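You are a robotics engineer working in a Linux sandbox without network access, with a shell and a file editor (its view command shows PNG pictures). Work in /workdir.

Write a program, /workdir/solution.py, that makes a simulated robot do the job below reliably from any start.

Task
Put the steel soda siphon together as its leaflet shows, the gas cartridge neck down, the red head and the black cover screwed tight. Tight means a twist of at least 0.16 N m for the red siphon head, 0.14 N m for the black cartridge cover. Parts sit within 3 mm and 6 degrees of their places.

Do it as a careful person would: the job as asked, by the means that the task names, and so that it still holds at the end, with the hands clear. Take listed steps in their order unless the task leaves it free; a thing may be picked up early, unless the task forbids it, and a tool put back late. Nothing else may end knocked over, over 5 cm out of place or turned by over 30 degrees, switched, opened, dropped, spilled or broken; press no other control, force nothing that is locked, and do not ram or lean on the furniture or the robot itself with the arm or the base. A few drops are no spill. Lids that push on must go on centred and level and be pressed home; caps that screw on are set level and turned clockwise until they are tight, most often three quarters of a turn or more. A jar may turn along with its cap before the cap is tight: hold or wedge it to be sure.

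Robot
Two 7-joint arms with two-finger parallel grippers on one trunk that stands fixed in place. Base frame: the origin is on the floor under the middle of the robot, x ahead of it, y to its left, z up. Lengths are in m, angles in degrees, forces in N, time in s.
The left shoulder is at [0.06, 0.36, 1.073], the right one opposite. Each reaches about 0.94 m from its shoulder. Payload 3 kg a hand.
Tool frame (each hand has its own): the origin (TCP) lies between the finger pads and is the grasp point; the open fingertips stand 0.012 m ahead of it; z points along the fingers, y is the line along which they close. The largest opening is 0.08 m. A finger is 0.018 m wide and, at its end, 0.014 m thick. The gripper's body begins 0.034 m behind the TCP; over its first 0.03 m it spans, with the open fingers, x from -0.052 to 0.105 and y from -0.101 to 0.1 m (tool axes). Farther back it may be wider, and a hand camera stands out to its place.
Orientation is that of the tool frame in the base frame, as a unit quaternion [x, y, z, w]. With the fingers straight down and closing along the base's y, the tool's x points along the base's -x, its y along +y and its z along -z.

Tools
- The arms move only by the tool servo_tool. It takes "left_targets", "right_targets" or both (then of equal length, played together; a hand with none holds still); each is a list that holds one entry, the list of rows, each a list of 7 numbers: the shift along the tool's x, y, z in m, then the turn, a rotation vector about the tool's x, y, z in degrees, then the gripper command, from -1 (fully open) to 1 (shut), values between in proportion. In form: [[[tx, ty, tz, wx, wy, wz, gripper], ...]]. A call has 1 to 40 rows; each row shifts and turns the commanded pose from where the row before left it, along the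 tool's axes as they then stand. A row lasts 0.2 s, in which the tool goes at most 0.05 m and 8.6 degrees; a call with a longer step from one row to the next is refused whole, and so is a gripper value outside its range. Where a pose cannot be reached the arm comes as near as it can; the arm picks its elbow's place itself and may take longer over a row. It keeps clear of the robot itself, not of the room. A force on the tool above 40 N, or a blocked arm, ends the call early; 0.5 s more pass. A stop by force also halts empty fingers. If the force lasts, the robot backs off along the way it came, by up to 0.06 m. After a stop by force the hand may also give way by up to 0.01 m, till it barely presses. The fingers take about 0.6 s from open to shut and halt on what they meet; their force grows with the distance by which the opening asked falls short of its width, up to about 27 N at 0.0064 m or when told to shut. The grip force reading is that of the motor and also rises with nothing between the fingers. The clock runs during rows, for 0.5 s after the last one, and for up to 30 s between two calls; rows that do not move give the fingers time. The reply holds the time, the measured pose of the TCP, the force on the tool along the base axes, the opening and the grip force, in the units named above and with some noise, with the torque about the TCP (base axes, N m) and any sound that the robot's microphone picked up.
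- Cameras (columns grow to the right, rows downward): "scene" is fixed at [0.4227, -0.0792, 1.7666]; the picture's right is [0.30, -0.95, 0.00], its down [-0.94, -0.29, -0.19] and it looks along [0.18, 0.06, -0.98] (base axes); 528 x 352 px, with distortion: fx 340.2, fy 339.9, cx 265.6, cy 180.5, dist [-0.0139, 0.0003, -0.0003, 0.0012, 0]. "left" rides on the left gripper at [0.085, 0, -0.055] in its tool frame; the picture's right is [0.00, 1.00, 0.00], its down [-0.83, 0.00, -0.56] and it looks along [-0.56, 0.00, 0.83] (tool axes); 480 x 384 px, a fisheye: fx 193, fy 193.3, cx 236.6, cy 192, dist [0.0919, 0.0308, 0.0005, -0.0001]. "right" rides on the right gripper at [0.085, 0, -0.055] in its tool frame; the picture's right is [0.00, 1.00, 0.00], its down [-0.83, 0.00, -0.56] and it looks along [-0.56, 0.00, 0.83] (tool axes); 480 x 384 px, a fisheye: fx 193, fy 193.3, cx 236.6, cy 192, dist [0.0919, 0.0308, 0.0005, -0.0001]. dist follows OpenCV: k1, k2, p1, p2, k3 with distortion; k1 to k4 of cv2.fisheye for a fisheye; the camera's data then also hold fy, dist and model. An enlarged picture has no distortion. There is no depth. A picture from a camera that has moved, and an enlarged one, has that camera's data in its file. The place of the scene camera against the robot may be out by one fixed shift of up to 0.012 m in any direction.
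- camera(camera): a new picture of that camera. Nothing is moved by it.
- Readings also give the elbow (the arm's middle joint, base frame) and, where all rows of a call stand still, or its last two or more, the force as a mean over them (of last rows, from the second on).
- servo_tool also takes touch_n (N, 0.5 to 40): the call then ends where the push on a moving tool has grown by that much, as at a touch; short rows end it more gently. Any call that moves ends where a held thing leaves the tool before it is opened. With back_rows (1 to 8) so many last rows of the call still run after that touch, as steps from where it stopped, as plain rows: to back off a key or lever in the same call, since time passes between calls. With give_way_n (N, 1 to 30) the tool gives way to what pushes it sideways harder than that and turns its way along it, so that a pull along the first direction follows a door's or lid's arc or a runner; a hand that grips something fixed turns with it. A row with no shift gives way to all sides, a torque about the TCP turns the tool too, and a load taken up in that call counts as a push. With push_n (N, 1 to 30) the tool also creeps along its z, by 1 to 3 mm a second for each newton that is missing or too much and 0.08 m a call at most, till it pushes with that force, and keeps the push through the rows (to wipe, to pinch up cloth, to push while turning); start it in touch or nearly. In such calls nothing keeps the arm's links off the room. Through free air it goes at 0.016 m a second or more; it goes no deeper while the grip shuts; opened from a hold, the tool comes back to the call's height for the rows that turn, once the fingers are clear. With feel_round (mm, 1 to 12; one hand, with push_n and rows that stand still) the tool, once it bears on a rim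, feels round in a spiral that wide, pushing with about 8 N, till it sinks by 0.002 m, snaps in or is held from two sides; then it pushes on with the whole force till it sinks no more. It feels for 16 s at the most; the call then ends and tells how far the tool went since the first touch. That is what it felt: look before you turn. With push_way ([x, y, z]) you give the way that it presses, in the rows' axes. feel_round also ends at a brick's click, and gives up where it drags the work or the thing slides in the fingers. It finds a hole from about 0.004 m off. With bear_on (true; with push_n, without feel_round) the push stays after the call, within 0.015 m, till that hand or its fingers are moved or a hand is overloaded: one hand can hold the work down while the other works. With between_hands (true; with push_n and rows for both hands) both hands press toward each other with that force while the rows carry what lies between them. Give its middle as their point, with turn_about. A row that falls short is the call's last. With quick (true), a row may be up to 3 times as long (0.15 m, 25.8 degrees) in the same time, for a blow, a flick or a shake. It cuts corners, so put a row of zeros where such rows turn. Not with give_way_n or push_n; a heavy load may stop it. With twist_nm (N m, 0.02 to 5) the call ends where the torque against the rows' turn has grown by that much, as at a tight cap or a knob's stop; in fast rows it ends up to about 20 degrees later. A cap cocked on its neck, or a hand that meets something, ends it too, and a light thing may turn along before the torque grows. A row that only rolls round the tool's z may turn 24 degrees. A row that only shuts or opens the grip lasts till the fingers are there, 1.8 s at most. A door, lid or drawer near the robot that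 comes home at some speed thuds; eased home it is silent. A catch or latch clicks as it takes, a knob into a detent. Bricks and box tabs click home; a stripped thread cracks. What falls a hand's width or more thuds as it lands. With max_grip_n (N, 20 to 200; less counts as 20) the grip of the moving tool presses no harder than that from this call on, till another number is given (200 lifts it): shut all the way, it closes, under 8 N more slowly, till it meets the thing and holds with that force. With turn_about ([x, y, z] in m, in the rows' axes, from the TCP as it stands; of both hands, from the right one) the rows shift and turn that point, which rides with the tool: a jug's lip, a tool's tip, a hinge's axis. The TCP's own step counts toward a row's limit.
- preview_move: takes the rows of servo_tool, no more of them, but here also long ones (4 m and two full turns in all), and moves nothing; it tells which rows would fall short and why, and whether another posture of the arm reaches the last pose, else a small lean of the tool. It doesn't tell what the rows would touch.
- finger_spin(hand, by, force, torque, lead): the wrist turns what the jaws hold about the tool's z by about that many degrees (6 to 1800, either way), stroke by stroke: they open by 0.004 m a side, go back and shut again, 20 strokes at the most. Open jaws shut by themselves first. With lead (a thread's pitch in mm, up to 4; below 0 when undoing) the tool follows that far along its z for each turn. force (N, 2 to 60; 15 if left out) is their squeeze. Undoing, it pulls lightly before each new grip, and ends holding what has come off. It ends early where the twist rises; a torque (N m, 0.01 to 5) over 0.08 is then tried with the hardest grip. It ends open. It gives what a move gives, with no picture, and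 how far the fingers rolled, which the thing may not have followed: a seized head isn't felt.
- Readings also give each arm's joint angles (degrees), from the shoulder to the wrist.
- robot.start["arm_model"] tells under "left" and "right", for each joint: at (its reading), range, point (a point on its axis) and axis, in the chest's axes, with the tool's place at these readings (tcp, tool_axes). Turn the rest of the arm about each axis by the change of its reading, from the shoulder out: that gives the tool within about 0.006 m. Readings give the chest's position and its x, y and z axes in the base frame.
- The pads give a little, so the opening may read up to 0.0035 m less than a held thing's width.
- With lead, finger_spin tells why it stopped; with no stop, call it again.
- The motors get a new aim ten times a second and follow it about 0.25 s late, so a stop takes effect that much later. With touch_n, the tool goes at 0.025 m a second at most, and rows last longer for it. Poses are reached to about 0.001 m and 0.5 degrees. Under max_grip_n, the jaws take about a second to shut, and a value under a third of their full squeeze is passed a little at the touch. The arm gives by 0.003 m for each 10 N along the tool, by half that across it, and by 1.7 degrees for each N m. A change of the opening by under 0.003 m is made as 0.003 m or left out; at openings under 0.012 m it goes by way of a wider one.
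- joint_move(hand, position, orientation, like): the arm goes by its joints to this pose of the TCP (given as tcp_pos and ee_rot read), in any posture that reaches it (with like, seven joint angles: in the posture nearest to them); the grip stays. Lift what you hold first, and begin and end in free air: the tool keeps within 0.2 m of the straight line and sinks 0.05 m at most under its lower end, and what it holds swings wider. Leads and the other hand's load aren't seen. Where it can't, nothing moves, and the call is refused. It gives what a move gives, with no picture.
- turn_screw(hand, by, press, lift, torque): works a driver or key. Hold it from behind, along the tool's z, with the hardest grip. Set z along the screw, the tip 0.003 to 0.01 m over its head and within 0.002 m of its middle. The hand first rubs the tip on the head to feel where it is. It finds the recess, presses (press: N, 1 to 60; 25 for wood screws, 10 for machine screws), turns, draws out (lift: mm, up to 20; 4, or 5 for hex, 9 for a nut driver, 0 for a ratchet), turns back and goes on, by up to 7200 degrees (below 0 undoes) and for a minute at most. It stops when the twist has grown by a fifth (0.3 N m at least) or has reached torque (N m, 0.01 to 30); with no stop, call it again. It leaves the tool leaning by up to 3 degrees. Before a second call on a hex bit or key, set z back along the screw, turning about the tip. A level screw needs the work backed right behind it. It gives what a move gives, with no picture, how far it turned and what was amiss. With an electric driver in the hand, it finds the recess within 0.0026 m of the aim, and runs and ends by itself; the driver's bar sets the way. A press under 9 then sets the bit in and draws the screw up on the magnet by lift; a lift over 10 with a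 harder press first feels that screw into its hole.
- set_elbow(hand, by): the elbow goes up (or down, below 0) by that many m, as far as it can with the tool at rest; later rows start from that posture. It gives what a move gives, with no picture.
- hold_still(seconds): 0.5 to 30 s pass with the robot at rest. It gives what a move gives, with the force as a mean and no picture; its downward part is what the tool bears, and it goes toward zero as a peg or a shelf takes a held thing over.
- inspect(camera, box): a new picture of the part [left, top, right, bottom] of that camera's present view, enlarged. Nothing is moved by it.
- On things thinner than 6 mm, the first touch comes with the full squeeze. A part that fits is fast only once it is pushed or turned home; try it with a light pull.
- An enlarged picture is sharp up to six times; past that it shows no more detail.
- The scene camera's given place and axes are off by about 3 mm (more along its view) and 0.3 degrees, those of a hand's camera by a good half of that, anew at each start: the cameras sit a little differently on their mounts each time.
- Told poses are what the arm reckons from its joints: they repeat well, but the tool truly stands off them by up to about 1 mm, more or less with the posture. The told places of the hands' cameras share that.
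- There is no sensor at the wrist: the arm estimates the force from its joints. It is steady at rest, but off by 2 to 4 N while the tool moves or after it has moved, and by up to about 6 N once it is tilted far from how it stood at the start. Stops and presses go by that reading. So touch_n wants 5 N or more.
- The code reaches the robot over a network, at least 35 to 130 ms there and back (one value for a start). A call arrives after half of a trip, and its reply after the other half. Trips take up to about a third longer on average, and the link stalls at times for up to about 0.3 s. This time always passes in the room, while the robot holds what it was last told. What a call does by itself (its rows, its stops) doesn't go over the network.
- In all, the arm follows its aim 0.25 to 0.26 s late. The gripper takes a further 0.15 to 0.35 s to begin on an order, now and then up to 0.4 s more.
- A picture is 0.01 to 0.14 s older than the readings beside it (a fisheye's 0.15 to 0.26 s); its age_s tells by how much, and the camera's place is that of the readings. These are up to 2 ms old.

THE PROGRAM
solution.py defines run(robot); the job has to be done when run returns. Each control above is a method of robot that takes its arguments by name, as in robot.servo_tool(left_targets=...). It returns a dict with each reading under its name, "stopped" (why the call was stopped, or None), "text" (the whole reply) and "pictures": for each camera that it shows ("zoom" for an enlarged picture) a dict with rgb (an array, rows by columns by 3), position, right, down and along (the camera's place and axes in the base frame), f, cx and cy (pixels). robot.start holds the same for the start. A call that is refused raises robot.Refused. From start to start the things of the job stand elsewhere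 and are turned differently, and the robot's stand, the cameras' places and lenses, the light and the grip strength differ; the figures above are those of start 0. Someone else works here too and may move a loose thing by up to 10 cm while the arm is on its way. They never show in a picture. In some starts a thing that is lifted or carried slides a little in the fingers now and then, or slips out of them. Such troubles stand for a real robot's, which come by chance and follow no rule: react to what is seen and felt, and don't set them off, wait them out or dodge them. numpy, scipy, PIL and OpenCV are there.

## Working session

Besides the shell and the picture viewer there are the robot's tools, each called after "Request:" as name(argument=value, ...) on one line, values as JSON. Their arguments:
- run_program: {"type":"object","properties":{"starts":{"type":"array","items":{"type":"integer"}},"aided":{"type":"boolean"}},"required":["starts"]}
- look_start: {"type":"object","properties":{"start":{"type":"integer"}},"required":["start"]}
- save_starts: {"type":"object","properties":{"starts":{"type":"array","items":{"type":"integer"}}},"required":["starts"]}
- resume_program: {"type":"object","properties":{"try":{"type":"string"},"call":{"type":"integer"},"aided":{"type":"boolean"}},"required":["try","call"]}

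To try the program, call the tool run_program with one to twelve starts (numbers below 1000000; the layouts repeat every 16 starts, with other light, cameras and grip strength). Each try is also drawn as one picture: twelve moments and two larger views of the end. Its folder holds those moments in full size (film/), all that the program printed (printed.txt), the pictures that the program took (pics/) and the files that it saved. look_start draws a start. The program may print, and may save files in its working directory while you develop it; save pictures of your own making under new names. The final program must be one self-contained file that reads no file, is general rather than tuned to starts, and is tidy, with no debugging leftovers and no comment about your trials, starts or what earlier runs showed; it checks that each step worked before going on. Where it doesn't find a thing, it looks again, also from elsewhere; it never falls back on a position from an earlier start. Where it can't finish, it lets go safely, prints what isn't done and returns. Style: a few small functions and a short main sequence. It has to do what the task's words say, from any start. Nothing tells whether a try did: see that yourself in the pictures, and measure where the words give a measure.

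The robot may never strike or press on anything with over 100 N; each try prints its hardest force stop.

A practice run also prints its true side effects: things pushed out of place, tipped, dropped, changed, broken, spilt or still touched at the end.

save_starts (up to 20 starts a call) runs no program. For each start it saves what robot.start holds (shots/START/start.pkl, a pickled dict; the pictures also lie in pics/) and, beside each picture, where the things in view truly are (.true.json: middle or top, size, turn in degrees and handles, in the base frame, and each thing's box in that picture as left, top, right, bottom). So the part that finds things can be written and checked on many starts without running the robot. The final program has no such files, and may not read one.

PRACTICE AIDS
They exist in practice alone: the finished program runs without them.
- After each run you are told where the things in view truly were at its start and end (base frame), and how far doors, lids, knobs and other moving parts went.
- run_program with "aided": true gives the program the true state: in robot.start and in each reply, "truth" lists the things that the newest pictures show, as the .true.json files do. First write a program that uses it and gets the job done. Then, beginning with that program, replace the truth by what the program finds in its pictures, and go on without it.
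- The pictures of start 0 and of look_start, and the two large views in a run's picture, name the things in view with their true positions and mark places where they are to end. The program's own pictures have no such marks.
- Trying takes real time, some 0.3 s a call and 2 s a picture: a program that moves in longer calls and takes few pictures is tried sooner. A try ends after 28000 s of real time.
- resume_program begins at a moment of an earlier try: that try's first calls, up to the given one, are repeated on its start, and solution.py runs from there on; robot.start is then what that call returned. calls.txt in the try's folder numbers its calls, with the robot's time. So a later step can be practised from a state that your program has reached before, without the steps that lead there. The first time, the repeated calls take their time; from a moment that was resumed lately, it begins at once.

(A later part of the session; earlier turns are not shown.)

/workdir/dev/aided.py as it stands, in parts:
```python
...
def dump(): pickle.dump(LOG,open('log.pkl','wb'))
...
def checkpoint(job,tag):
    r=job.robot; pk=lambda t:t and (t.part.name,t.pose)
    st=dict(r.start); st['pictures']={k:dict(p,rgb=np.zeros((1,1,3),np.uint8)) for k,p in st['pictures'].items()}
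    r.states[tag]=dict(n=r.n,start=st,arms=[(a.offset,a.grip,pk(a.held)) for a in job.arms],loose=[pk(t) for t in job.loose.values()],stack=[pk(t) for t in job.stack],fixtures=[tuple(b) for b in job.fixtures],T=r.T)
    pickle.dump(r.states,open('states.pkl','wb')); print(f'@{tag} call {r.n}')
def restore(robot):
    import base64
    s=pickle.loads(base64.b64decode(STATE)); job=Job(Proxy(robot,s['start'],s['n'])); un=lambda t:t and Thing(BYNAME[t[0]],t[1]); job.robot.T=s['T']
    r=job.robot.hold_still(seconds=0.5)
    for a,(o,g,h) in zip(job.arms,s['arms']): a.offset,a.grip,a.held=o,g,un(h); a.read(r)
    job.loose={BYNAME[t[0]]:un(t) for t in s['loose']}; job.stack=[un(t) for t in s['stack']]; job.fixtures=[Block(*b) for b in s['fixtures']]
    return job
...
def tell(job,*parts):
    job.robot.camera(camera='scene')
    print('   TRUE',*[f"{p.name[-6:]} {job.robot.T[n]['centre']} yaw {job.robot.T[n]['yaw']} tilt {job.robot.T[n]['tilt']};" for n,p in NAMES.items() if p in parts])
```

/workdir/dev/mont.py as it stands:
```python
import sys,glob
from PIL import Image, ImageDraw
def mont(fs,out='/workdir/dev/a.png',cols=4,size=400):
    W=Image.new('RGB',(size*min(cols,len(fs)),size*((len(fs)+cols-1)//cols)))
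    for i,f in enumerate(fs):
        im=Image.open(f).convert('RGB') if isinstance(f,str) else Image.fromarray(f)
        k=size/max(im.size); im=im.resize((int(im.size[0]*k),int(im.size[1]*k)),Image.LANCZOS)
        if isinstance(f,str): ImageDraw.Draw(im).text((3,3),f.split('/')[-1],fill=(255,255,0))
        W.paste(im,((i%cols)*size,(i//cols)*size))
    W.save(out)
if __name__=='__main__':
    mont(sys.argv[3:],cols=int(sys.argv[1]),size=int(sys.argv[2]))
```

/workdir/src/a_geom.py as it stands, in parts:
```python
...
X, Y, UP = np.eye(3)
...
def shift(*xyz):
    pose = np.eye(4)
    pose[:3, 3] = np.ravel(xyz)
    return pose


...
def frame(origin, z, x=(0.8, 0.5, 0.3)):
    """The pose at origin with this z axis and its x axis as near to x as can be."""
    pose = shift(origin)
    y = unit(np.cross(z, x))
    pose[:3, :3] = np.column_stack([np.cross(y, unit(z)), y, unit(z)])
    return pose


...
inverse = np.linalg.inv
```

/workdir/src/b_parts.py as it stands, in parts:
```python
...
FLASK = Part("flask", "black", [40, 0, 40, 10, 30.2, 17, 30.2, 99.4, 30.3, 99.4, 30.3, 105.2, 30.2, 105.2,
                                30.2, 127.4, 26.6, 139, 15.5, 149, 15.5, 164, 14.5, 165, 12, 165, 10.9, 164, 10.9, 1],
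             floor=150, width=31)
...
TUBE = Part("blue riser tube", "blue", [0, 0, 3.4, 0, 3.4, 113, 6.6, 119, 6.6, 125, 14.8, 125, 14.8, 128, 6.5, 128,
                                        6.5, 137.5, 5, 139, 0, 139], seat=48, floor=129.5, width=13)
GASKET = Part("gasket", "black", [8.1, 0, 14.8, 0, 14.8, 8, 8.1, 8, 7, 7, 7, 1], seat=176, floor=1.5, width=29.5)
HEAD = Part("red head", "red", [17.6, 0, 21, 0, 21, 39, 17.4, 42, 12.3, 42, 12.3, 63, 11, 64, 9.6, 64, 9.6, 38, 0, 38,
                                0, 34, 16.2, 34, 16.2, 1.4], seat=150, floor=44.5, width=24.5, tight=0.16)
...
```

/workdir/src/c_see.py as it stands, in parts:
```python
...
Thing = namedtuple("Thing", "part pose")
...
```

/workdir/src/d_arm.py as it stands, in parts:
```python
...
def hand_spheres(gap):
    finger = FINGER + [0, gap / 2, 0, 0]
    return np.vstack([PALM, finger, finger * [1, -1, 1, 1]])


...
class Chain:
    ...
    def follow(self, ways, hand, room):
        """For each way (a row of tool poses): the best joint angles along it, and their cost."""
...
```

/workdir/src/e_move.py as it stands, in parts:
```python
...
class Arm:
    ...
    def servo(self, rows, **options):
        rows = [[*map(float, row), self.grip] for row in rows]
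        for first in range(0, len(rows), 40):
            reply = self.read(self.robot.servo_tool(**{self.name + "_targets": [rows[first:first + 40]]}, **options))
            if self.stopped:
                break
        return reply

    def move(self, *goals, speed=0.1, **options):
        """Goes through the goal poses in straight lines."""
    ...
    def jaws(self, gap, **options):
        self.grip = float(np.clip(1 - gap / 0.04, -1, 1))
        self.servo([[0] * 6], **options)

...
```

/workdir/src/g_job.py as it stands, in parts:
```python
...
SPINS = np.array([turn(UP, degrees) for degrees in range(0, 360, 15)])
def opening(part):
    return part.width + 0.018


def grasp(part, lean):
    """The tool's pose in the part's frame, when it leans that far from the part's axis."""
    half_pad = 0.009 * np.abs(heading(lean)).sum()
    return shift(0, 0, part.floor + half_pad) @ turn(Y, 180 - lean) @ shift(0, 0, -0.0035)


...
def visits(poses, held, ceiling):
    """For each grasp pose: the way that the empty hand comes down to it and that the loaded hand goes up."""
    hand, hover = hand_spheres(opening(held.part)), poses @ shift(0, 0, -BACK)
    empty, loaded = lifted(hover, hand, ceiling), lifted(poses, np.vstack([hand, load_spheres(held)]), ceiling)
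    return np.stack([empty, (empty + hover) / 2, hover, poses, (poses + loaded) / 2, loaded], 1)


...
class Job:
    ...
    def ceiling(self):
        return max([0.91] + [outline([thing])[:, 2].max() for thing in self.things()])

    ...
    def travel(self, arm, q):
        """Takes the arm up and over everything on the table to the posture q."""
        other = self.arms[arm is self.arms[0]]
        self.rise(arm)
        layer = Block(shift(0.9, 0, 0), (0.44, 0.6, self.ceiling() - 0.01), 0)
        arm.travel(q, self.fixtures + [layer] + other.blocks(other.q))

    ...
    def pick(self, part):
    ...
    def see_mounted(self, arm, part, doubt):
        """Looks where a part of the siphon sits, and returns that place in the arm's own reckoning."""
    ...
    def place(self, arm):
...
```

```bash
cd /workdir && cat src/g_job.py dev/aided.py dev/m1.py dev/mk.sh dev/mkr.sh
```

```text
# ---------------------------------------------------------------- planning

BACK = 0.06                                 # how far before a grasp the hand stops to look
WRIST = np.array([[0, 0, -0.25, 0.075]])
SPINS = np.array([turn(UP, degrees) for degrees in range(0, 360, 15)])


def opening(part):
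    return part.width + 0.018


def grasp(part, lean):
    """The tool's pose in the part's frame, when it leans that far from the part's axis."""
    half_pad = 0.009 * np.abs(heading(lean)).sum()
    return shift(0, 0, part.floor + half_pad) @ turn(Y, 180 - lean) @ shift(0, 0, -0.0035)


def lifted(poses, spheres, ceiling):
    """The tool poses, raised till hand and wrist are clear above the ceiling."""
    balls = carried(poses, np.vstack([spheres, WRIST]))
    out = poses.copy()
    out[..., 2, 3] += np.maximum(ceiling + 0.025 - (balls[..., 2] - balls[..., 3]).min(-1), 0)
    return out


def visits(poses, held, ceiling):
    """For each grasp pose: the way that the empty hand comes down to it and that the loaded hand goes up."""
    hand, hover = hand_spheres(opening(held.part)), poses @ shift(0, 0, -BACK)
    empty, loaded = lifted(hover, hand, ceiling), lifted(poses, np.vstack([hand, load_spheres(held)]), ceiling)
    return np.stack([empty, (empty + hover) / 2, hover, poses, (poses + loaded) / 2, loaded], 1)


def best_visit(arm, poses, held, room, ceiling, loaded_first=False):
    """The cost, the way and the first posture of the best visit to one of these grasp poses."""
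    ways = visits(poses, held, ceiling)[:, ::-1 if loaded_first else 1]
    paths, costs = arm.chain.follow(ways, hand_spheres(opening(held.part)), room)
    costs += 0.6 * (1 + poses[:, 2, 2])
    best = costs.argmin()
    return costs[best], ways[best], paths[best, 0]


def outline(things):
    return np.vstack([apply(pose, np.array([[x * r, y * r, z] for r, top in part.hull[:1] + [(part.radius, part.length)]
                                            for x, y in ((1, 0), (0, 1), (-1, 0), (0, -1)) for z in (0, top)]))
                      for part, pose in things])


def middle(thing):
    return apply(thing.pose, np.array([[0, 0, thing.part.length / 2]]))[0]


# ---------------------------------------------------------------- the job

class Job:
    def __init__(self, robot):
        self.robot = robot
        self.arms = [Arm(robot, "left"), Arm(robot, "right")]
        self.loose, self.stack, self.fixtures = {}, [], []

    def things(self, but=None):
        return self.stack + [thing for part, thing in self.loose.items() if part is not but]

    def ceiling(self):
        return max([0.91] + [outline([thing])[:, 2].max() for thing in self.things()])

    def room(self, arm, but=None):
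        other = self.arms[arm is self.arms[0]]
        return self.fixtures + hull(self.things(but)) + other.blocks(other.rest)

    def seat(self, part):
        return self.stack[0].pose @ shift(0, 0, part.seat)

    def rise(self, arm):
        high = lifted(arm.pose, arm.spheres(), self.ceiling())
        if high[2, 3] - arm.pose[2, 3] > 0.01:
            arm.move(high, speed=0.08)

    def travel(self, arm, q):
        """Takes the arm up and over everything on the table to the posture q."""
        other = self.arms[arm is self.arms[0]]
        self.rise(arm)
        layer = Block(shift(0.9, 0, 0), (0.44, 0.6, self.ceiling() - 0.01), 0)
        arm.travel(q, self.fixtures + [layer] + other.blocks(other.q))

    def park(self, *arms):
        for arm in arms:
            if np.abs(arm.q - arm.rest).max() > 12:
                self.travel(arm, arm.rest)

    def use(self, arm, q):
        self.park(self.arms[arm is self.arms[0]])
        self.travel(arm, q)

    def plan(self, thing, goal):
        """The arm, its grasp and its way to the thing, such that it can also set the thing at the goal."""
        options = []
        for arm, lean in itertools.product(self.arms, range(-105, 106, 15)):
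            held, room = Thing(thing.part, inverse(grasp(thing.part, lean))), self.room(arm, thing.part)
            cost, way, q = best_visit(arm, thing.pose @ SPINS @ inverse(held.pose), held, room, self.ceiling())
            if cost < min([np.inf] + [option[0] for option in options]):
                cost += best_visit(arm, goal @ SPINS @ inverse(held.pose), held, room, self.ceiling(), True)[0]
                options.append((cost, arm, held, way, q))
        cost, *best = min(options, key=lambda option: option[0], default=[np.inf])
        if cost == np.inf:
            raise Trouble("no way to take it")
        print("plan", thing.part.name, best[0].name, "lean", round(angle(best[1].pose[:3, 2], -UP)), "cost", round(cost, 2))  #DEV
        return best

    def pick(self, part):
        thing = self.loose[part]
        arm, held, way, q = self.plan(thing, self.seat(part))
        self.use(arm, q)
        arm.jaws(opening(part))
        arm.move(way[2], speed=0.08)
        view = arm.look(outline([thing]))
        tilts = (0.5, 0.5, 0.01) if abs(thing.pose[2, 2]) > 0.7 else (0.5, 0.5, 6)
        (seen,), support = fit(view, [thing], shift(middle(thing)), (4, 4, 0.7, *tilts), self.things(part))
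        if support < 0.3:
            raise Trouble("it is not where it was")
        pose = arm.pose @ inverse(view.tool) @ seen.pose @ inverse(thing.pose) @ way[3]
        pose[2, 3] = way[3][2, 3]
        arm.move(pose @ shift(0, 0, -0.035), pose, speed=0.025, touch_n=8)
        print("  at grasp", (arm.pose - pose)[:3, 3] * 1000, arm.stopped)  #DEV
        arm.jaws(part.width - 0.0017 if part is GASKET else 0)   # the rubber has to stay round
        print("  gap", arm.gap, arm.reply[arm.name + "_gripper_force"])  #DEV
        arm.held = held
        del self.loose[part]
        arm.move(shift(0.02 * UP) @ arm.pose, speed=0.04)
        self.rise(arm)
        return arm

    def see_load(self, arm):
        thing = Thing(arm.held.part, arm.pose @ arm.held.pose)
        view = arm.look(outline([thing]), 0.006)
        (seen,), support = fit(view, [Thing(thing.part, view.tool @ arm.held.pose)], view.tool, (2.5, 0.4, 2.5, 1, 4, 1))
        if support < 0.3:
            raise Trouble("it does not sit in the hand as it should")
        arm.held = Thing(thing.part, inverse(view.tool) @ seen.pose)

    def top(self):
        return max(part.seat + part.length for part, pose in self.stack)

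    def see_mounted(self, arm, part, doubt):
        """Looks where a part of the siphon sits, and returns that place in the arm's own reckoning."""
        index = [thing.part for thing in self.stack].index(part)
        thing = self.stack[index]
        low = 0 if doubt > 2 else max(part.length - 0.025, 0)
        view = arm.look(apply(thing.pose, np.outer([low, part.length], UP)), min(part.radius, 0.025) + 0.003 * doubt)
        others = self.stack[:index] + self.stack[index + 1:]
        others += [Thing(arm.held.part, view.tool @ arm.held.pose)] if arm.held else []
        (seen,), support = fit(view, [thing], shift(middle(thing)), (doubt, doubt, 0.7, 0.01, 0.01, 0.01), others)
        if support < 0.35:
            raise Trouble(f"the {part.name} is not where it should be")
        moved = seen.pose @ inverse(thing.pose)
        self.stack[index:] = [Thing(p, moved @ pose) for p, pose in self.stack[index:]]
        return arm.pose @ inverse(view.tool) @ seen.pose

    def aligned(self, arm, goal):
        """The tool pose nearest to the present one that has the held part's axis and lower end at the goal."""
        now = arm.pose @ arm.held.pose
        return frame(goal[:3, 3], goal[:3, 2], now[:3, 0]) @ inverse(arm.held.pose)

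    def place(self, arm):
        part = arm.held.part
        self.see_load(arm)
        cost, way, q = best_visit(arm, self.seat(part) @ SPINS @ inverse(arm.held.pose), arm.held, self.room(arm),
                                  self.ceiling(), True)
        if cost == np.inf:
            raise Trouble("no way to its place")
        self.travel(arm, q)
        self.see_mounted(arm, FLASK, 4)
        above = shift(0, 0, self.top() - part.seat + 0.012)
        arm.move(self.aligned(arm, self.seat(part) @ above), speed=0.05)
        self.see_load(arm)
        goal = self.see_mounted(arm, ONTO[part], 1.5) @ shift(0, 0, part.seat - ONTO[part].seat)
        pose = self.aligned(arm, goal)
        checkpoint(self, "above " + part.name)  #DEV
        print("  correction", (above @ pose - arm.pose)[:3, 3] * 1000, round(angle(pose[:3, 2], arm.pose[:3, 2]), 1))  #DEV
        for height in np.linspace(above[2, 3] - 0.005, -0.004, int(above[2, 3] / 0.06) + 2):
            arm.move(shift(height * UP) @ pose, speed=0.02, touch_n=7)
            print("   ", (arm.pose - shift(height * UP) @ pose)[:3, 3] * 1000)  #DEV
            if arm.stopped:
                break
        print("  seated", (arm.pose - pose)[:3, 3] * 1000, bool(arm.stopped), arm.reply[arm.name + "_force"])  #DEV
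        arm.jaws(opening(part))
        arm.held = None
        self.stack.append(Thing(part, goal))
        arm.move(arm.pose @ shift(0, 0, -BACK), speed=0.05)
        checkpoint(self, "set " + part.name)  #DEV
        self.see_mounted(arm, part, 1.5)


# ---------------- DEV helpers
import pickle, time
np.set_printoptions(suppress=True,precision=2,linewidth=200)
NAMES={'steel siphon flask':FLASK,'white level sleeve':SLEEVE,'blue riser tube':TUBE,'siphon gasket':GASKET,'brass gas valve':VALVE,'gas cartridge':CARTRIDGE,'red siphon head':HEAD,'black cartridge cover':COVER}
def true_thing(t):
    part=NAMES[t['name']]; c=np.array(t['centre'])
    if t['tilt']<45: return Thing(part,shift(c-UP*part.length/2))
    a=heading(t['yaw']-90*(part is HEAD)); return Thing(part,frame(c-a*part.length/2,a,UP))
def true_fixtures(T):
    fx=[Block(shift(0.9,0,0.64),(0.44,0.7,0.1),0)]
    P=lambda n:shift(np.array(T[n]['centre'])*[1,1,0]+TABLE*UP)@turn(UP,T[n]['yaw'])
    if 'tube holder' in T: fx+=[Block(P('tube holder'),(0.021,0.056,0.14),0),Block(P('tube holder'),(0.04,0.065,0.012),0)]
    if 'baking tray' in T: fx+=[Block(P('baking tray'),(0.065,0.135,0.035),0)]
    if 'cartridge holder' in T: fx+=[Block(P('cartridge holder'),(0.025,0.025,0.026),0)]
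    if 'soda siphon leaflet' in T: fx+=[Block(P('soda siphon leaflet')@shift(0,-0.0965,0)@turn(X,-25)@shift(0,0.05,0.15),(0.21,0.05,0.15),0)]
    return fx
def true_world(job,T):
    job.fixtures=true_fixtures(T)
    for n,p in NAMES.items():
        if n in T and p is not FLASK and p not in [t.part for t in job.stack]: job.loose[p]=true_thing(T[n])
    if not job.stack: job.stack=[true_thing(T['steel siphon flask'])]
LOG=[]
_fit=fit
def fit(view,things,pivot,doubt,others=()):
    out,q=_fit(view,things,pivot,doubt,others)
    name=lambda ts:[(getattr(t.part,'name','fingers'),t.pose) for t in ts]
    LOG.append(dict(pic=view.lens,offset=(inverse(view.tool)@view.pose@inverse(CAMERA))[:3,3],shade=[tuple(b) for b in view.shade],things=name(things),pivot=pivot,doubt=doubt,others=name(others),out=name(out),support=q))
    c=inverse(pivot)@out[0].pose@inverse(things[0].pose)@pivot
    print(f"    fit#{len(LOG)-1} {name(things)[-1][0]} x{len(things)} q={q:.2f}",np.round(c[:3,3]*1000,1),np.round(Rotation.from_matrix(c[:3,:3]).as_rotvec(degrees=True),1))
    return out,q
def dump(): pickle.dump(LOG,open('log.pkl','wb'))
BYNAME={p.name:p for p in NAMES.values()}
class Proxy:
    def __init__(s,robot,start=None,n=0): s._r=robot; s.start=start or robot.start; s.Refused=robot.Refused; s.n=n; s.T={t['name']:t for t in s.start.get('truth',[])}; s.states={}
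    def __getattr__(s,k):
        def call(**kw):
            s.n+=1; r=getattr(s._r,k)(**kw); s.last=r
            s.T.update({t['name']:t for t in r.get('truth',[]) or []})
            return r
        return call
def checkpoint(job,tag):
    r=job.robot; pk=lambda t:t and (t.part.name,t.pose)
    st=dict(r.start); st['pictures']={k:dict(p,rgb=np.zeros((1,1,3),np.uint8)) for k,p in st['pictures'].items()}
    r.states[tag]=dict(n=r.n,start=st,arms=[(a.offset,a.grip,pk(a.held)) for a in job.arms],loose=[pk(t) for t in job.loose.values()],stack=[pk(t) for t in job.stack],fixtures=[tuple(b) for b in job.fixtures],T=r.T)
    pickle.dump(r.states,open('states.pkl','wb')); print(f'@{tag} call {r.n}')
def restore(robot):
    import base64
    s=pickle.loads(base64.b64decode(STATE)); job=Job(Proxy(robot,s['start'],s['n'])); un=lambda t:t and Thing(BYNAME[t[0]],t[1]); job.robot.T=s['T']
    r=job.robot.hold_still(seconds=0.5)
    for a,(o,g,h) in zip(job.arms,s['arms']): a.offset,a.grip,a.held=o,g,un(h); a.read(r)
    job.loose={BYNAME[t[0]]:un(t) for t in s['loose']}; job.stack=[un(t) for t in s['stack']]; job.fixtures=[Block(*b) for b in s['fixtures']]
    return job
def gather(job):
    for c in ('scene','left','right'): job.robot.camera(camera=c)
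    return job.robot.T
def tell(job,*parts):
    job.robot.camera(camera='scene')
    print('   TRUE',*[f"{p.name[-6:]} {job.robot.T[n]['centre']} yaw {job.robot.T[n]['yaw']} tilt {job.robot.T[n]['tilt']};" for n,p in NAMES.items() if p in parts])
def run(robot):
    job=Job(Proxy(robot)); true_world(job,job.robot.T)
    try:
        for a in job.arms: a.calibrate()
        job.park(*job.arms)
        true_world(job,gather(job))
        for part in ORDER[:3]:
            job.place(job.pick(part)); tell(job,FLASK,part)
    except Trouble as e: print('TROUBLE',e)
    finally: dump()
#!/bin/bash
cd /workdir; cat "$@" > solution.py
#!/bin/bash
# mkr.sh run tag script
cd /workdir; cat src/[a-g]_*.py dev/aided.py > solution.py
python3 - "$1" "$2" >> solution.py <<'P'
import sys,pickle,glob,base64
s=pickle.load(open(glob.glob(f'/workdir/runs/{sys.argv[1]}*/states.pkl')[0],'rb'))[sys.argv[2]]
print('STATE=',base64.b64encode(pickle.dumps(s))); print('call',s['n'],file=sys.stderr)
P
cat "$3" >> solution.py
```

```bash
cd /workdir && cat runs/017_start14/printed.txt | tail -60; tail -45 runs/017_start14/calls.txt | cut -c1-200; cat dev/vis.py dev/showfits.py
```

```text
    fit#0 fingers x1 q=0.73 [ 1.6 -0.1 -3. ] [-0. -0.  0.]
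calibrated left [-1.59  0.15  3.  ] 0.73
    fit#1 fingers x1 q=0.68 [ 0.5 -0.6  2.2] [0. 0. 0.]
calibrated right [-0.46  0.63 -2.16] 0.68
plan white sleeve left lean 15 cost 1.53
    fit#2 white sleeve x1 q=0.66 [-0.  -0.8  0.5] [-0.1  0.2  0. ]
  at grasp [ 0.67 -0.39 -0.  ] None
  gap 0.0284 30.8
    fit#3 white sleeve x1 q=0.87 [0.  0.1 0.2] [ 0.1 -0.1 -0. ]
    fit#4 flask x1 q=0.64 [-0.  -0.4 -0.6] [ 0. -0. -0.]
    fit#5 white sleeve x1 q=0.82 [ 0. -0. -0.] [-0.  0.  0.]
    fit#6 flask x1 q=0.69 [-0.1  0.2  0.3] [ 0. -0.  0.]
@above white sleeve call 31
  correction [-0.1  -0.35  1.28] 0.0
    [-0.6  -0.75  0.02]
    [0.8  0.85 4.62]
  seated [0.8  0.85 0.62] True [-1.2, 0.7, -0.8]
@set white sleeve call 35
    fit#7 white sleeve x1 q=0.77 [-0.1  0.7  0.2] [ 0. -0.  0.]
   TRUE flask [0.682, -0.035, 0.822] yaw -97.0 tilt 0; sleeve [0.682, -0.035, 0.889] yaw 10.0 tilt 0;
plan blue riser tube left lean 15 cost 1.61
    fit#8 blue riser tube x1 q=0.75 [ 0.1 -1.3  0.1] [-0.6 -0.3  0. ]
  at grasp [-0.58  0.37 -0.1 ] None
  gap 0.0117 31.6
    fit#9 blue riser tube x1 q=0.72 [-0.9  0.  -0.1] [-0.   0.1  0. ]
    fit#10 flask x1 q=0.59 [ 0.8 -0.1 -1. ] [-0. -0. -0.]
    fit#11 blue riser tube x1 q=0.70 [ 0.   0.1 -0. ] [ 0.  -0.1 -0. ]
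    fit#12 white sleeve x1 q=0.77 [-0.1 -0.3  0.9] [-0. -0.  0.]
@above blue riser tube call 57
  correction [0.47 0.2  1.79] 0.1
    [ 0.43  0.7  -0.09]
    [ 0.73 -0.7  -0.16]
    [ 0.13 -0.7   0.57]
    [ 0.93 -0.1   4.51]
  seated [ 0.93 -0.1   0.51] True [-0.4, -0.1, 0.2]
@set blue riser tube call 63
    fit#13 blue riser tube x1 q=0.82 [ 0.8  0.8 -0. ] [ 0. -0.  0.]
   TRUE flask [0.682, -0.035, 0.822] yaw -97.0 tilt 0; r tube [0.683, -0.034, 0.858] yaw -82.0 tilt 0;
plan gasket left lean 15 cost 2.19
    fit#14 gasket x1 q=0.77 [-0.9 -0.1 -0.1] [-0.   0.2 -0. ]
  at grasp [-0.26 -0.23  0.1 ] None
  gap 0.0282 2.2
    fit#15 gasket x1 q=0.62 [-0.6 -0.   1. ] [-0.6 -0.7 -0.2]
    fit#16 flask x1 q=0.58 [-1.6 -0.3  0.6] [-0. -0. -0.]
    fit#17 gasket x1 q=0.51 [ 0.1  0.  -0. ] [0.1 0.1 0. ]
    fit#18 blue riser tube x1 q=0.78 [ 0.8 -0.1 -0.6] [ 0.  0. -0.]
@above gasket call 85
  correction [0.52 0.8  0.35] 0.4
    [-0.32  0.3  -0.05]
    [ 0.18 -0.1   1.05]
  seated [ 0.18 -0.1  -2.95] True [-0.3, -0.2, 2.1]
@set gasket call 89
    fit#19 gasket x1 q=0.30 [ 0.5  0.3 -0.1] [0. 0. 0.]
TROUBLE the gasket is not where it should be
47 63.6 s servo_tool
48 64.6 s hold_still
49 64.7 s inspect
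50 66.7 s joint_move
51 67.8 s hold_still
52 67.8 s inspect
53 70.0 s servo_tool
54 71.0 s hold_still
55 71.0 s inspect
56 72.2 s hold_still
57 72.2 s inspect
58 73.1 s servo_tool
59 76.0 s servo_tool
60 79.0 s servo_tool
61 82.3 s servo_tool
62 83.4 s servo_tool
63 85.4 s servo_tool
64 86.4 s hold_still
65 86.5 s inspect
66 86.6 s camera
67 91.9 s joint_move
68 93.0 s servo_tool
69 95.5 s servo_tool
70 96.6 s hold_still
71 96.7 s inspect
72 99.9 s servo_tool
73 101.0 s servo_tool
74 102.2 s servo_tool
75 105.3 s servo_tool
76 106.4 s hold_still
77 106.4 s inspect
78 107.9 s joint_move
79 109.0 s hold_still
80 109.0 s inspect
81 110.5 s servo_tool
82 111.5 s hold_still
83 111.5 s inspect
84 112.7 s hold_still
85 112.7 s inspect
86 113.7 s servo_tool
87 115.8 s servo_tool
88 116.8 s servo_tool
89 118.5 s servo_tool
90 119.6 s hold_still
91 119.6 s inspect
import sys,pickle,glob,time,re,os; sys.path[:0]=['/workdir/dev']
from mont import mont
for f in sorted(glob.glob('/workdir/src/[a-g]_*.py')): exec(compile(open(f).read(),f,'exec'))
_plain=fit
exec(compile(open('/workdir/dev/aided.py').read(),'aided','exec')); fit=_plain
BY={p.name:p for p in NAMES.values()}; BY['fingers']=Fingers()
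def draw(view,things,others=(),gain=1.3):
    im=(255*np.clip(view.rgb/255*gain,0,1)**0.8).astype(np.uint8).copy()
    for th in things:
        P,_=th.part.edges(apply(inverse(th.pose),view.eye[None])[0],0.0012); P=apply(th.pose,P); P=P[~view.hidden(P,[*things,*others])]
        for u in view.project(P): cv2.circle(im,(int(u[0]*16),int(u[1]*16)),12,(0,255,0),-1,cv2.LINE_AA,4)
    return im
centre=middle
def loadpic(f):
    import json; from PIL import Image
    d=json.load(open(f.replace('.png','.json'))); d['rgb']=np.array(Image.open(f).convert('RGB')); return d
def entry(e):
    v=View(e['pic'],e['offset']); v.shade=[Block(*b) for b in e['shade']]; T=lambda k:[Thing(BY[n],p) for n,p in e[k]]
    return v,T('things'),T('out'),T('others')
def runlog(r): return pickle.load(open(glob.glob(f'/workdir/runs/{r}*/log.pkl')[0],'rb'))
from vis import *
L=runlog(sys.argv[1]); idx=[int(a) for a in sys.argv[2:]] or range(len(L)); ims=[]
for i in idx:
    v,th,out,oth=entry(L[i]); im=draw(v,out,oth); cv2.putText(im,f"{i} q={L[i]['support']:.2f}",(5,25),0,0.8,(255,255,0),2); ims.append(im)
n=len(ims); mont(ims,cols=4 if n<=12 else 6,size=480 if n<=8 else 400 if n<=12 else 320)
```

View /workdir/start0/pics/000_scene.png

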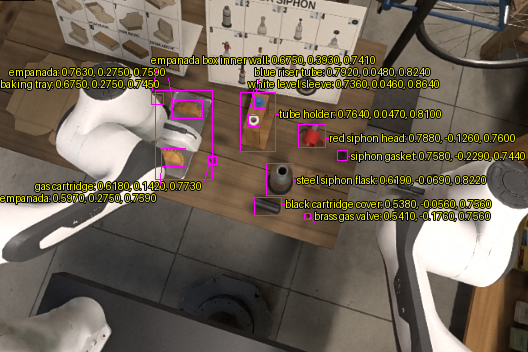

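```bash
cd /workdir && cat > dev/r1.py <<'E'
def run(robot):
    job=restore(robot); arm=job.arms[0]
    try:
        tell(job,FLASK,GASKET,TUBE)
        goal=job.stack[-1].pose
        tip=goal@shift(0,0,GASKET.length+0.012)
        pose=frame(tip[:3,3],-UP,arm.pose[:3,0])
        arm.move(shift(0,0,0.025)@pose,speed=0.05)
        arm.jaws(0.0165)
        print('gap',arm.gap)
        job.robot.inspect(camera='left',box=[170,170,310,310])
        arm.move(shift(0,0,-0.003)@pose,speed=0.01,touch_n=5)
        print('touch',(arm.pose-pose)[:3,3]*1000,arm.stopped,arm.reply['left_force'])
        job.robot.inspect(camera='left',box=[170,170,310,310])
        for n in (5,10,15,20,25):
            r=arm.servo([[0]*6]*6,push_n=n)
            print(n,(arm.pose-pose)[:3,3]*1000,arm.stopped,arm.reply['left_force'],arm.gap)
            tell(job,GASKET)
        print(r['text'])
        job.robot.inspect(camera='left',box=[170,170,310,310])
        arm.move(shift(0,0,0.04)@pose,speed=0.05)
        job.see_mounted(arm,GASKET,1.5)
    except Trouble as e: print('TROUBLE',e)
    finally: dump()
E
dev/mkr.sh 017 "set gasket" dev/r1.py
```

```text
call 89
```

Request:
resume_program(try="017_start14", call=89, aided=true)

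```text
start 14: the program ran to its end; ended at 137 s after 21 calls; force stops 0; side effects: none; picture: runs/018_start14/film.png
truly, at the start (base frame, m): steel siphon flask middle [0.682, -0.035, 0.822], turned -97.0 degrees; white level sleeve middle [0.692, 0.083, 0.864], turned -80.0 degrees; blue riser tube middle [0.748, 0.093, 0.824], turned -80.0 degrees; siphon gasket middle [0.568, -0.15, 0.744], turned -159.0 degrees; brass gas valve middle [0.725, -0.212, 0.756], turned 66.0 degrees; gas cartridge middle [0.67, 0.179, 0.773], turned 8.0 degrees; red siphon head middle [0.524, 0.1, 0.76], turned -17.0 degrees; black cartridge cover middle [0.761, -0.135, 0.756], turned -132.0 degrees; cartridge holder middle [0.655, -0.165, 0.753], turned -90.0 degrees; tube holder middle [0.72, 0.088, 0.81], turned -80.0 degrees; empanada middle [0.597, 0.275, 0.759], turned -86.0 degrees; empanada middle [0.68, 0.275, 0.759], turned -93.0 degrees; baking tray middle [0.675, 0.275, 0.745], turned -90.0 degrees; empanada middle [0.763, 0.275, 0.759], turned -88.0 degrees; empanada box inner wall middle [0.675, 0.393, 0.741], turned to 0.0 degrees (shut 90.0, open 0.0); empanada box wall top middle [0.675, 0.418, 0.741], turned to -0.0 degrees (shut 90.0, open 0.0)
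truly, at the end (base frame, m): steel siphon flask middle [0.682, -0.035, 0.822], turned -97.0 degrees; white level sleeve middle [0.682, -0.035, 0.889], turned 10.0 degrees; blue riser tube middle [0.682, -0.034, 0.858], turned -87.0 degrees; siphon gasket middle [0.683, -0.034, 0.92], turned -135.0 degrees; brass gas valve middle [0.725, -0.212, 0.756], turned 66.0 degrees; gas cartridge middle [0.67, 0.179, 0.773], turned 8.0 degrees; red siphon head middle [0.524, 0.1, 0.76], turned -17.0 degrees; black cartridge cover middle [0.761, -0.135, 0.756], turned -132.0 degrees; tube holder middle [0.72, 0.088, 0.81], turned -80.0 degrees; cartridge holder middle [0.655, -0.165, 0.753], turned -90.0 degrees; soda siphon leaflet middle [0.941, 0.026, 0.873], turned -90.0 degrees; empanada middle [0.68, 0.275, 0.759], turned -93.0 degrees; baking tray middle [0.675, 0.275, 0.745], turned -90.0 degrees; empanada middle [0.763, 0.275, 0.759], turned -88.0 degrees; empanada middle [0.597, 0.275, 0.759], turned -86.0 degrees
truly, parts that move: empanada box inner wall turns from 90 (shut) to 0 (open) degrees: 0 at the start, 0 to 0 on the way, 0 at the end; empanada box wall top turns from 90 (shut) to 0 (open) degrees: -0 at the start, -0 to -0 on the way, -0 at the end; empanada box left front ear turns from 90 (shut) to 0 (open) degrees: -0 at the start, -0 to -0 on the way, -0 at the end; empanada box left side turns from 90 (shut) to 0 (open) degrees: 0 at the start, 0 to 0 on the way, 0 at the end; empanada box front wall turns from 90 (shut) to 0 (open) degrees: -0 at the start, -0 to -0 on the way, -0 at the end
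   TRUE flask [0.682, -0.035, 0.822] yaw -97.0 tilt 0; r tube [0.683, -0.035, 0.858] yaw -87.0 tilt 0; gasket [0.683, -0.034, 0.928] yaw -135.0 tilt 2;
gap 0.0169
touch [ 0.56 -0.35  8.58] stopped in row 12 (left hand): the force on the tool changed by as much as was asked; the commanded pose now lies on the row's line, as far along as the tool got [-1.7, 0.1, 0.8]
5 [ 0.76 -0.55  8.08] None [-3.0, 0.7, 4.7] 0.0169
   TRUE gasket [0.684, -0.035, 0.927] yaw -135.0 tilt 0;
10 [ 0.66 -0.55  7.58] None [-2.7, 0.2, 10.9] 0.0169
   TRUE gasket [0.684, -0.035, 0.927] yaw -135.0 tilt 0;
15 [ 0.46 -0.65  4.98] None [-3.6, 0.7, 14.8] 0.0169
   TRUE gasket [0.684, -0.035, 0.924] yaw -135.0 tilt 0;
20 [ 0.86 -1.15  0.48] None [-4.4, 1.9, 18.8] 0.0169
   TRUE gasket [0.684, -0.035, 0.92] yaw -135.0 tilt 0;
25 [ 0.96 -1.25  0.48] None [-6.0, 2.9, 25.1] 0.0169
   TRUE gasket [0.684, -0.035, 0.92] yaw -135.0 tilt 0;
time: 134.1
left_tcp_pos: [0.6833, -0.0363, 0.936]
left_ee_rot: [0.924, 0.382, 0.002, 0.0]
left_force: [-6.0, 2.9, 25.1]
left_mean force: [-5.93, 2.89, 24.38]
left_torque: [0.41, 0.0, 0.14]
left_finger_gap: 0.0169
left_gripper_force: 0.1
left_joint angles: [25.2, 42.6, 10.1, 76.1, -7.9, 61.8, -98.7]
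left_elbow: [0.3022, 0.2299, 1.2501]
right_tcp_pos: [0.4191, -0.4404, 1.1403]
right_ee_rot: [0.0, 1.0, -0.001, 0.0]
right_force: [0.8, 0.2, 0.8]
right_mean force: [0.83, 0.17, 0.77]
right_torque: [0.02, 0.19, 0.01]
right_finger_gap: 0.0801
right_gripper_force: 0.1
right_joint angles: [-3.2, -34.8, -7.7, 141.3, -4.7, 73.3, -8.2]
right_elbow: [-0.053, -0.365, 1.3791]
left joints allow a turn about the tool's z of: [120.0, -240.0]
chest position: [-0.0007, -0.0001, 1.073]
chest axes: [[1.0, 0.0, 0.0007], [0.0, 1.0, -0.0001], [-0.0007, 0.0001, 1.0]]
    fit#0 gasket x1 q=0.68 [-0.4  0.6  0.1] [ 0.  0. -0.]
```

```bash
cd /workdir; ls runs | tail -3; ls runs/018_start14; tail -25 runs/018_start14/calls.txt | cut -c1-200
```

```text
016_start14
017_start14
018_start14
calls.txt
film
film.png
log.pkl
pics
printed.txt
solution.py
86 113.7 s servo_tool
87 115.8 s servo_tool
88 116.8 s servo_tool
89 118.5 s servo_tool
90 119.6 s hold_still
91 119.6 s camera
92 121.0 s servo_tool
93 122.2 s servo_tool
94 122.2 s inspect
95 125.1 s servo_tool
96 125.2 s inspect
97 126.9 s servo_tool
98 127.0 s camera
99 128.7 s servo_tool
100 128.8 s camera
101 130.5 s servo_tool
102 130.6 s camera
103 132.3 s servo_tool
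104 132.3 s camera
105 134.1 s servo_tool
106 134.2 s camera
107 134.2 s inspect
108 135.6 s servo_tool
109 136.6 s hold_still
110 136.7 s inspect
```

```bash
cd /workdir && cat > dev/r2.py <<'E'
def run(robot):
    job=restore(robot); job.robot.n+=21; job.arms[0].grip=1-0.0165/0.04
    try:
        arm=job.pick(HEAD); job.place(arm); tell(job,FLASK,HEAD,GASKET)
        checkpoint(job,'head on')
    except Trouble as e: print('TROUBLE',e)
    finally: dump()
E
dev/mkr.sh 017 "set gasket" dev/r2.py
```

```text
call 89
```

Request:
resume_program(try="018_start14", call=110, aided=true)

```text
start 14: the program ran to its end; ended at 175 s after 27 calls; force stops 0; side effects: none; picture: runs/019_start14/film.png
truly, at the start (base frame, m): steel siphon flask middle [0.682, -0.035, 0.822], turned -97.0 degrees; white level sleeve middle [0.692, 0.083, 0.864], turned -80.0 degrees; blue riser tube middle [0.748, 0.093, 0.824], turned -80.0 degrees; siphon gasket middle [0.568, -0.15, 0.744], turned -159.0 degrees; brass gas valve middle [0.725, -0.212, 0.756], turned 66.0 degrees; gas cartridge middle [0.67, 0.179, 0.773], turned 8.0 degrees; red siphon head middle [0.524, 0.1, 0.76], turned -17.0 degrees; black cartridge cover middle [0.761, -0.135, 0.756], turned -132.0 degrees; cartridge holder middle [0.655, -0.165, 0.753], turned -90.0 degrees; tube holder middle [0.72, 0.088, 0.81], turned -80.0 degrees; empanada middle [0.597, 0.275, 0.759], turned -86.0 degrees; empanada middle [0.68, 0.275, 0.759], turned -93.0 degrees; baking tray middle [0.675, 0.275, 0.745], turned -90.0 degrees; empanada middle [0.763, 0.275, 0.759], turned -88.0 degrees; empanada box inner wall middle [0.675, 0.393, 0.741], turned to 0.0 degrees (shut 90.0, open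 0.0); empanada box wall top middle [0.675, 0.418, 0.741], turned to -0.0 degrees (shut 90.0, open 0.0)
truly, at the end (base frame, m): steel siphon flask middle [0.682, -0.034, 0.822], turned -97.0 degrees; white level sleeve middle [0.682, -0.035, 0.889], turned 10.0 degrees; blue riser tube middle [0.682, -0.035, 0.858], turned -87.0 degrees; siphon gasket middle [0.682, -0.035, 0.92], turned -135.0 degrees; brass gas valve middle [0.725, -0.212, 0.756], turned 66.0 degrees; gas cartridge middle [0.67, 0.179, 0.773], turned 8.0 degrees; red siphon head middle [0.679, -0.035, 0.934], turned 5.0 degrees; black cartridge cover middle [0.761, -0.135, 0.756], turned -132.0 degrees; tube holder middle [0.72, 0.088, 0.81], turned -80.0 degrees; soda siphon leaflet middle [0.941, 0.026, 0.873], turned -90.0 degrees; cartridge holder middle [0.655, -0.165, 0.753], turned -90.0 degrees; empanada middle [0.68, 0.275, 0.759], turned -93.0 degrees; empanada middle [0.763, 0.275, 0.759], turned -88.0 degrees; baking tray middle [0.675, 0.275, 0.745], turned -90.0 degrees; empanada middle [0.597, 0.275, 0.759], turned -86.0 degrees
truly, parts that move: empanada box inner wall turns from 90 (shut) to 0 (open) degrees: 0 at the start, 0 to 0 on the way, 0 at the end; empanada box wall top turns from 90 (shut) to 0 (open) degrees: -0 at the start, -0 to -0 on the way, -0 at the end; empanada box left front ear turns from 90 (shut) to 0 (open) degrees: -0 at the start, -0 to -0 on the way, -0 at the end
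plan red head left lean 45 cost 1.71
    fit#0 red head x1 q=0.68 [ 2.7 -0.6  0.5] [-0.4  0.1 -0.8]
  at grasp [-0.21  0.23 -0.37] None
  gap 0.0231 30.9
    fit#1 red head x1 q=0.79 [ 0.8  0.1 -0.3] [ 0.2 -0.3 -0.2]
    fit#2 flask x1 q=0.67 [ 0.5 -0.4  0.3] [ 0. -0.  0.]
    fit#3 red head x1 q=0.78 [ 0.1 -0.  -0.1] [ 0.  -0.1  0. ]
    fit#4 flask x1 q=0.67 [-0.2  0.1  0.2] [-0. -0. -0.]
@above red head call 131
  correction [ 0.4  -0.76  0.25] 0.0
    [ 0.4  -0.04  0.75]
    [ 0.    0.86 16.95]
  seated [ 0.    0.86 12.95] True [-0.9, 2.3, -0.8]
@set red head call 135
    fit#5 red head x1 q=0.16 [ 0.3  1.2 -0.2] [ 0. -0.  0.]
TROUBLE the red head is not where it should be
```

```bash
cd /workdir/dev && python3 showfits.py 019 && ls ../runs/019_start14/pics | tail
```

```text
146_zoom.json
146_zoom.png
151_zoom.json
151_zoom.png
154_zoom.json
154_zoom.png
156_zoom.json
156_zoom.png
163_zoom.json
163_zoom.png
```

View /workdir/dev/a.png

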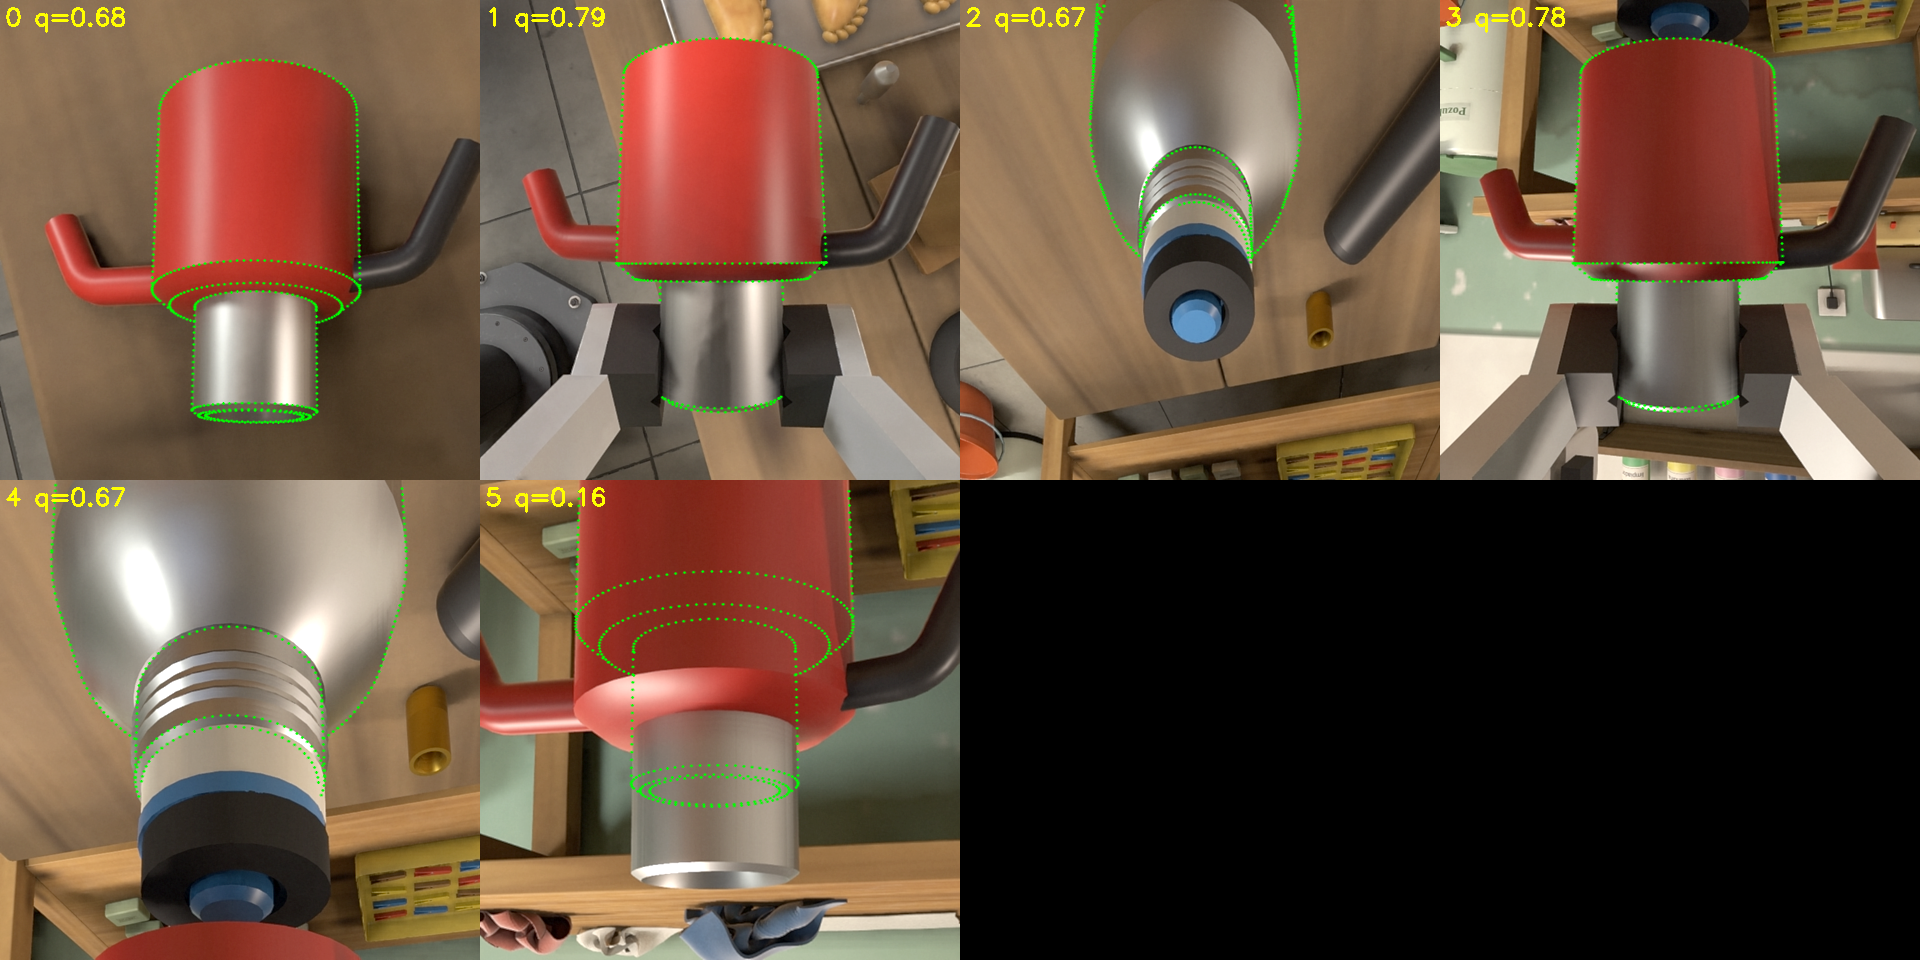

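```bash
cd /workdir && cat > dev/r3.py <<'E'
def over(job,arm,part,spin_to):
    th=[t for t in job.stack if t.part is part][0]
    poses=th.pose@SPINS@grasp(part,0)
    ways=visits(poses,Thing(part,inverse(grasp(part,0))),job.ceiling())
    paths,costs=arm.chain.follow(ways[:,:4],hand_spheres(opening(part)),job.fixtures)
    print(np.round(costs,1)); print(paths[:,0,6].round())
    k=np.argmin(np.abs(paths[:,0,6]-spin_to)+1000*(costs>50))
    job.travel(arm,paths[k,0]); arm.move(ways[k,2],speed=0.05)
    seen=job.see_mounted(arm,part,1.5)
    pose=seen@inverse(th.pose)@poses[k]
    arm.move(pose,speed=0.025,touch_n=8); arm.jaws(0); print('gap',arm.gap,arm.q)
    return pose
def run(robot):
    job=restore(robot); arm=job.arms[0]
    job.stack[-1]=Thing(HEAD,shift(0,0,0.012)@job.stack[-1].pose)
    try:
        pose=over(job,arm,HEAD,-170)
        checkpoint(job,'gripped')
        for k in range(7):
            r=arm.servo([[0,0,0,0,0,10]]*4,push_n=15,twist_nm=0.35)
            print(k,(arm.pose-pose)[:3,3]*1000,arm.q[6],r['left_force'],r['left_torque'],arm.stopped,r.get('sound'))
            tell(job,FLASK,HEAD)
            if arm.stopped: break
        print(r['text'][:600])
        checkpoint(job,'turned')
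    except Trouble as e: print('TROUBLE',e)
    finally: dump()
E
dev/mkr.sh 019 "set red head" dev/r3.py
```

```text
call 135
```

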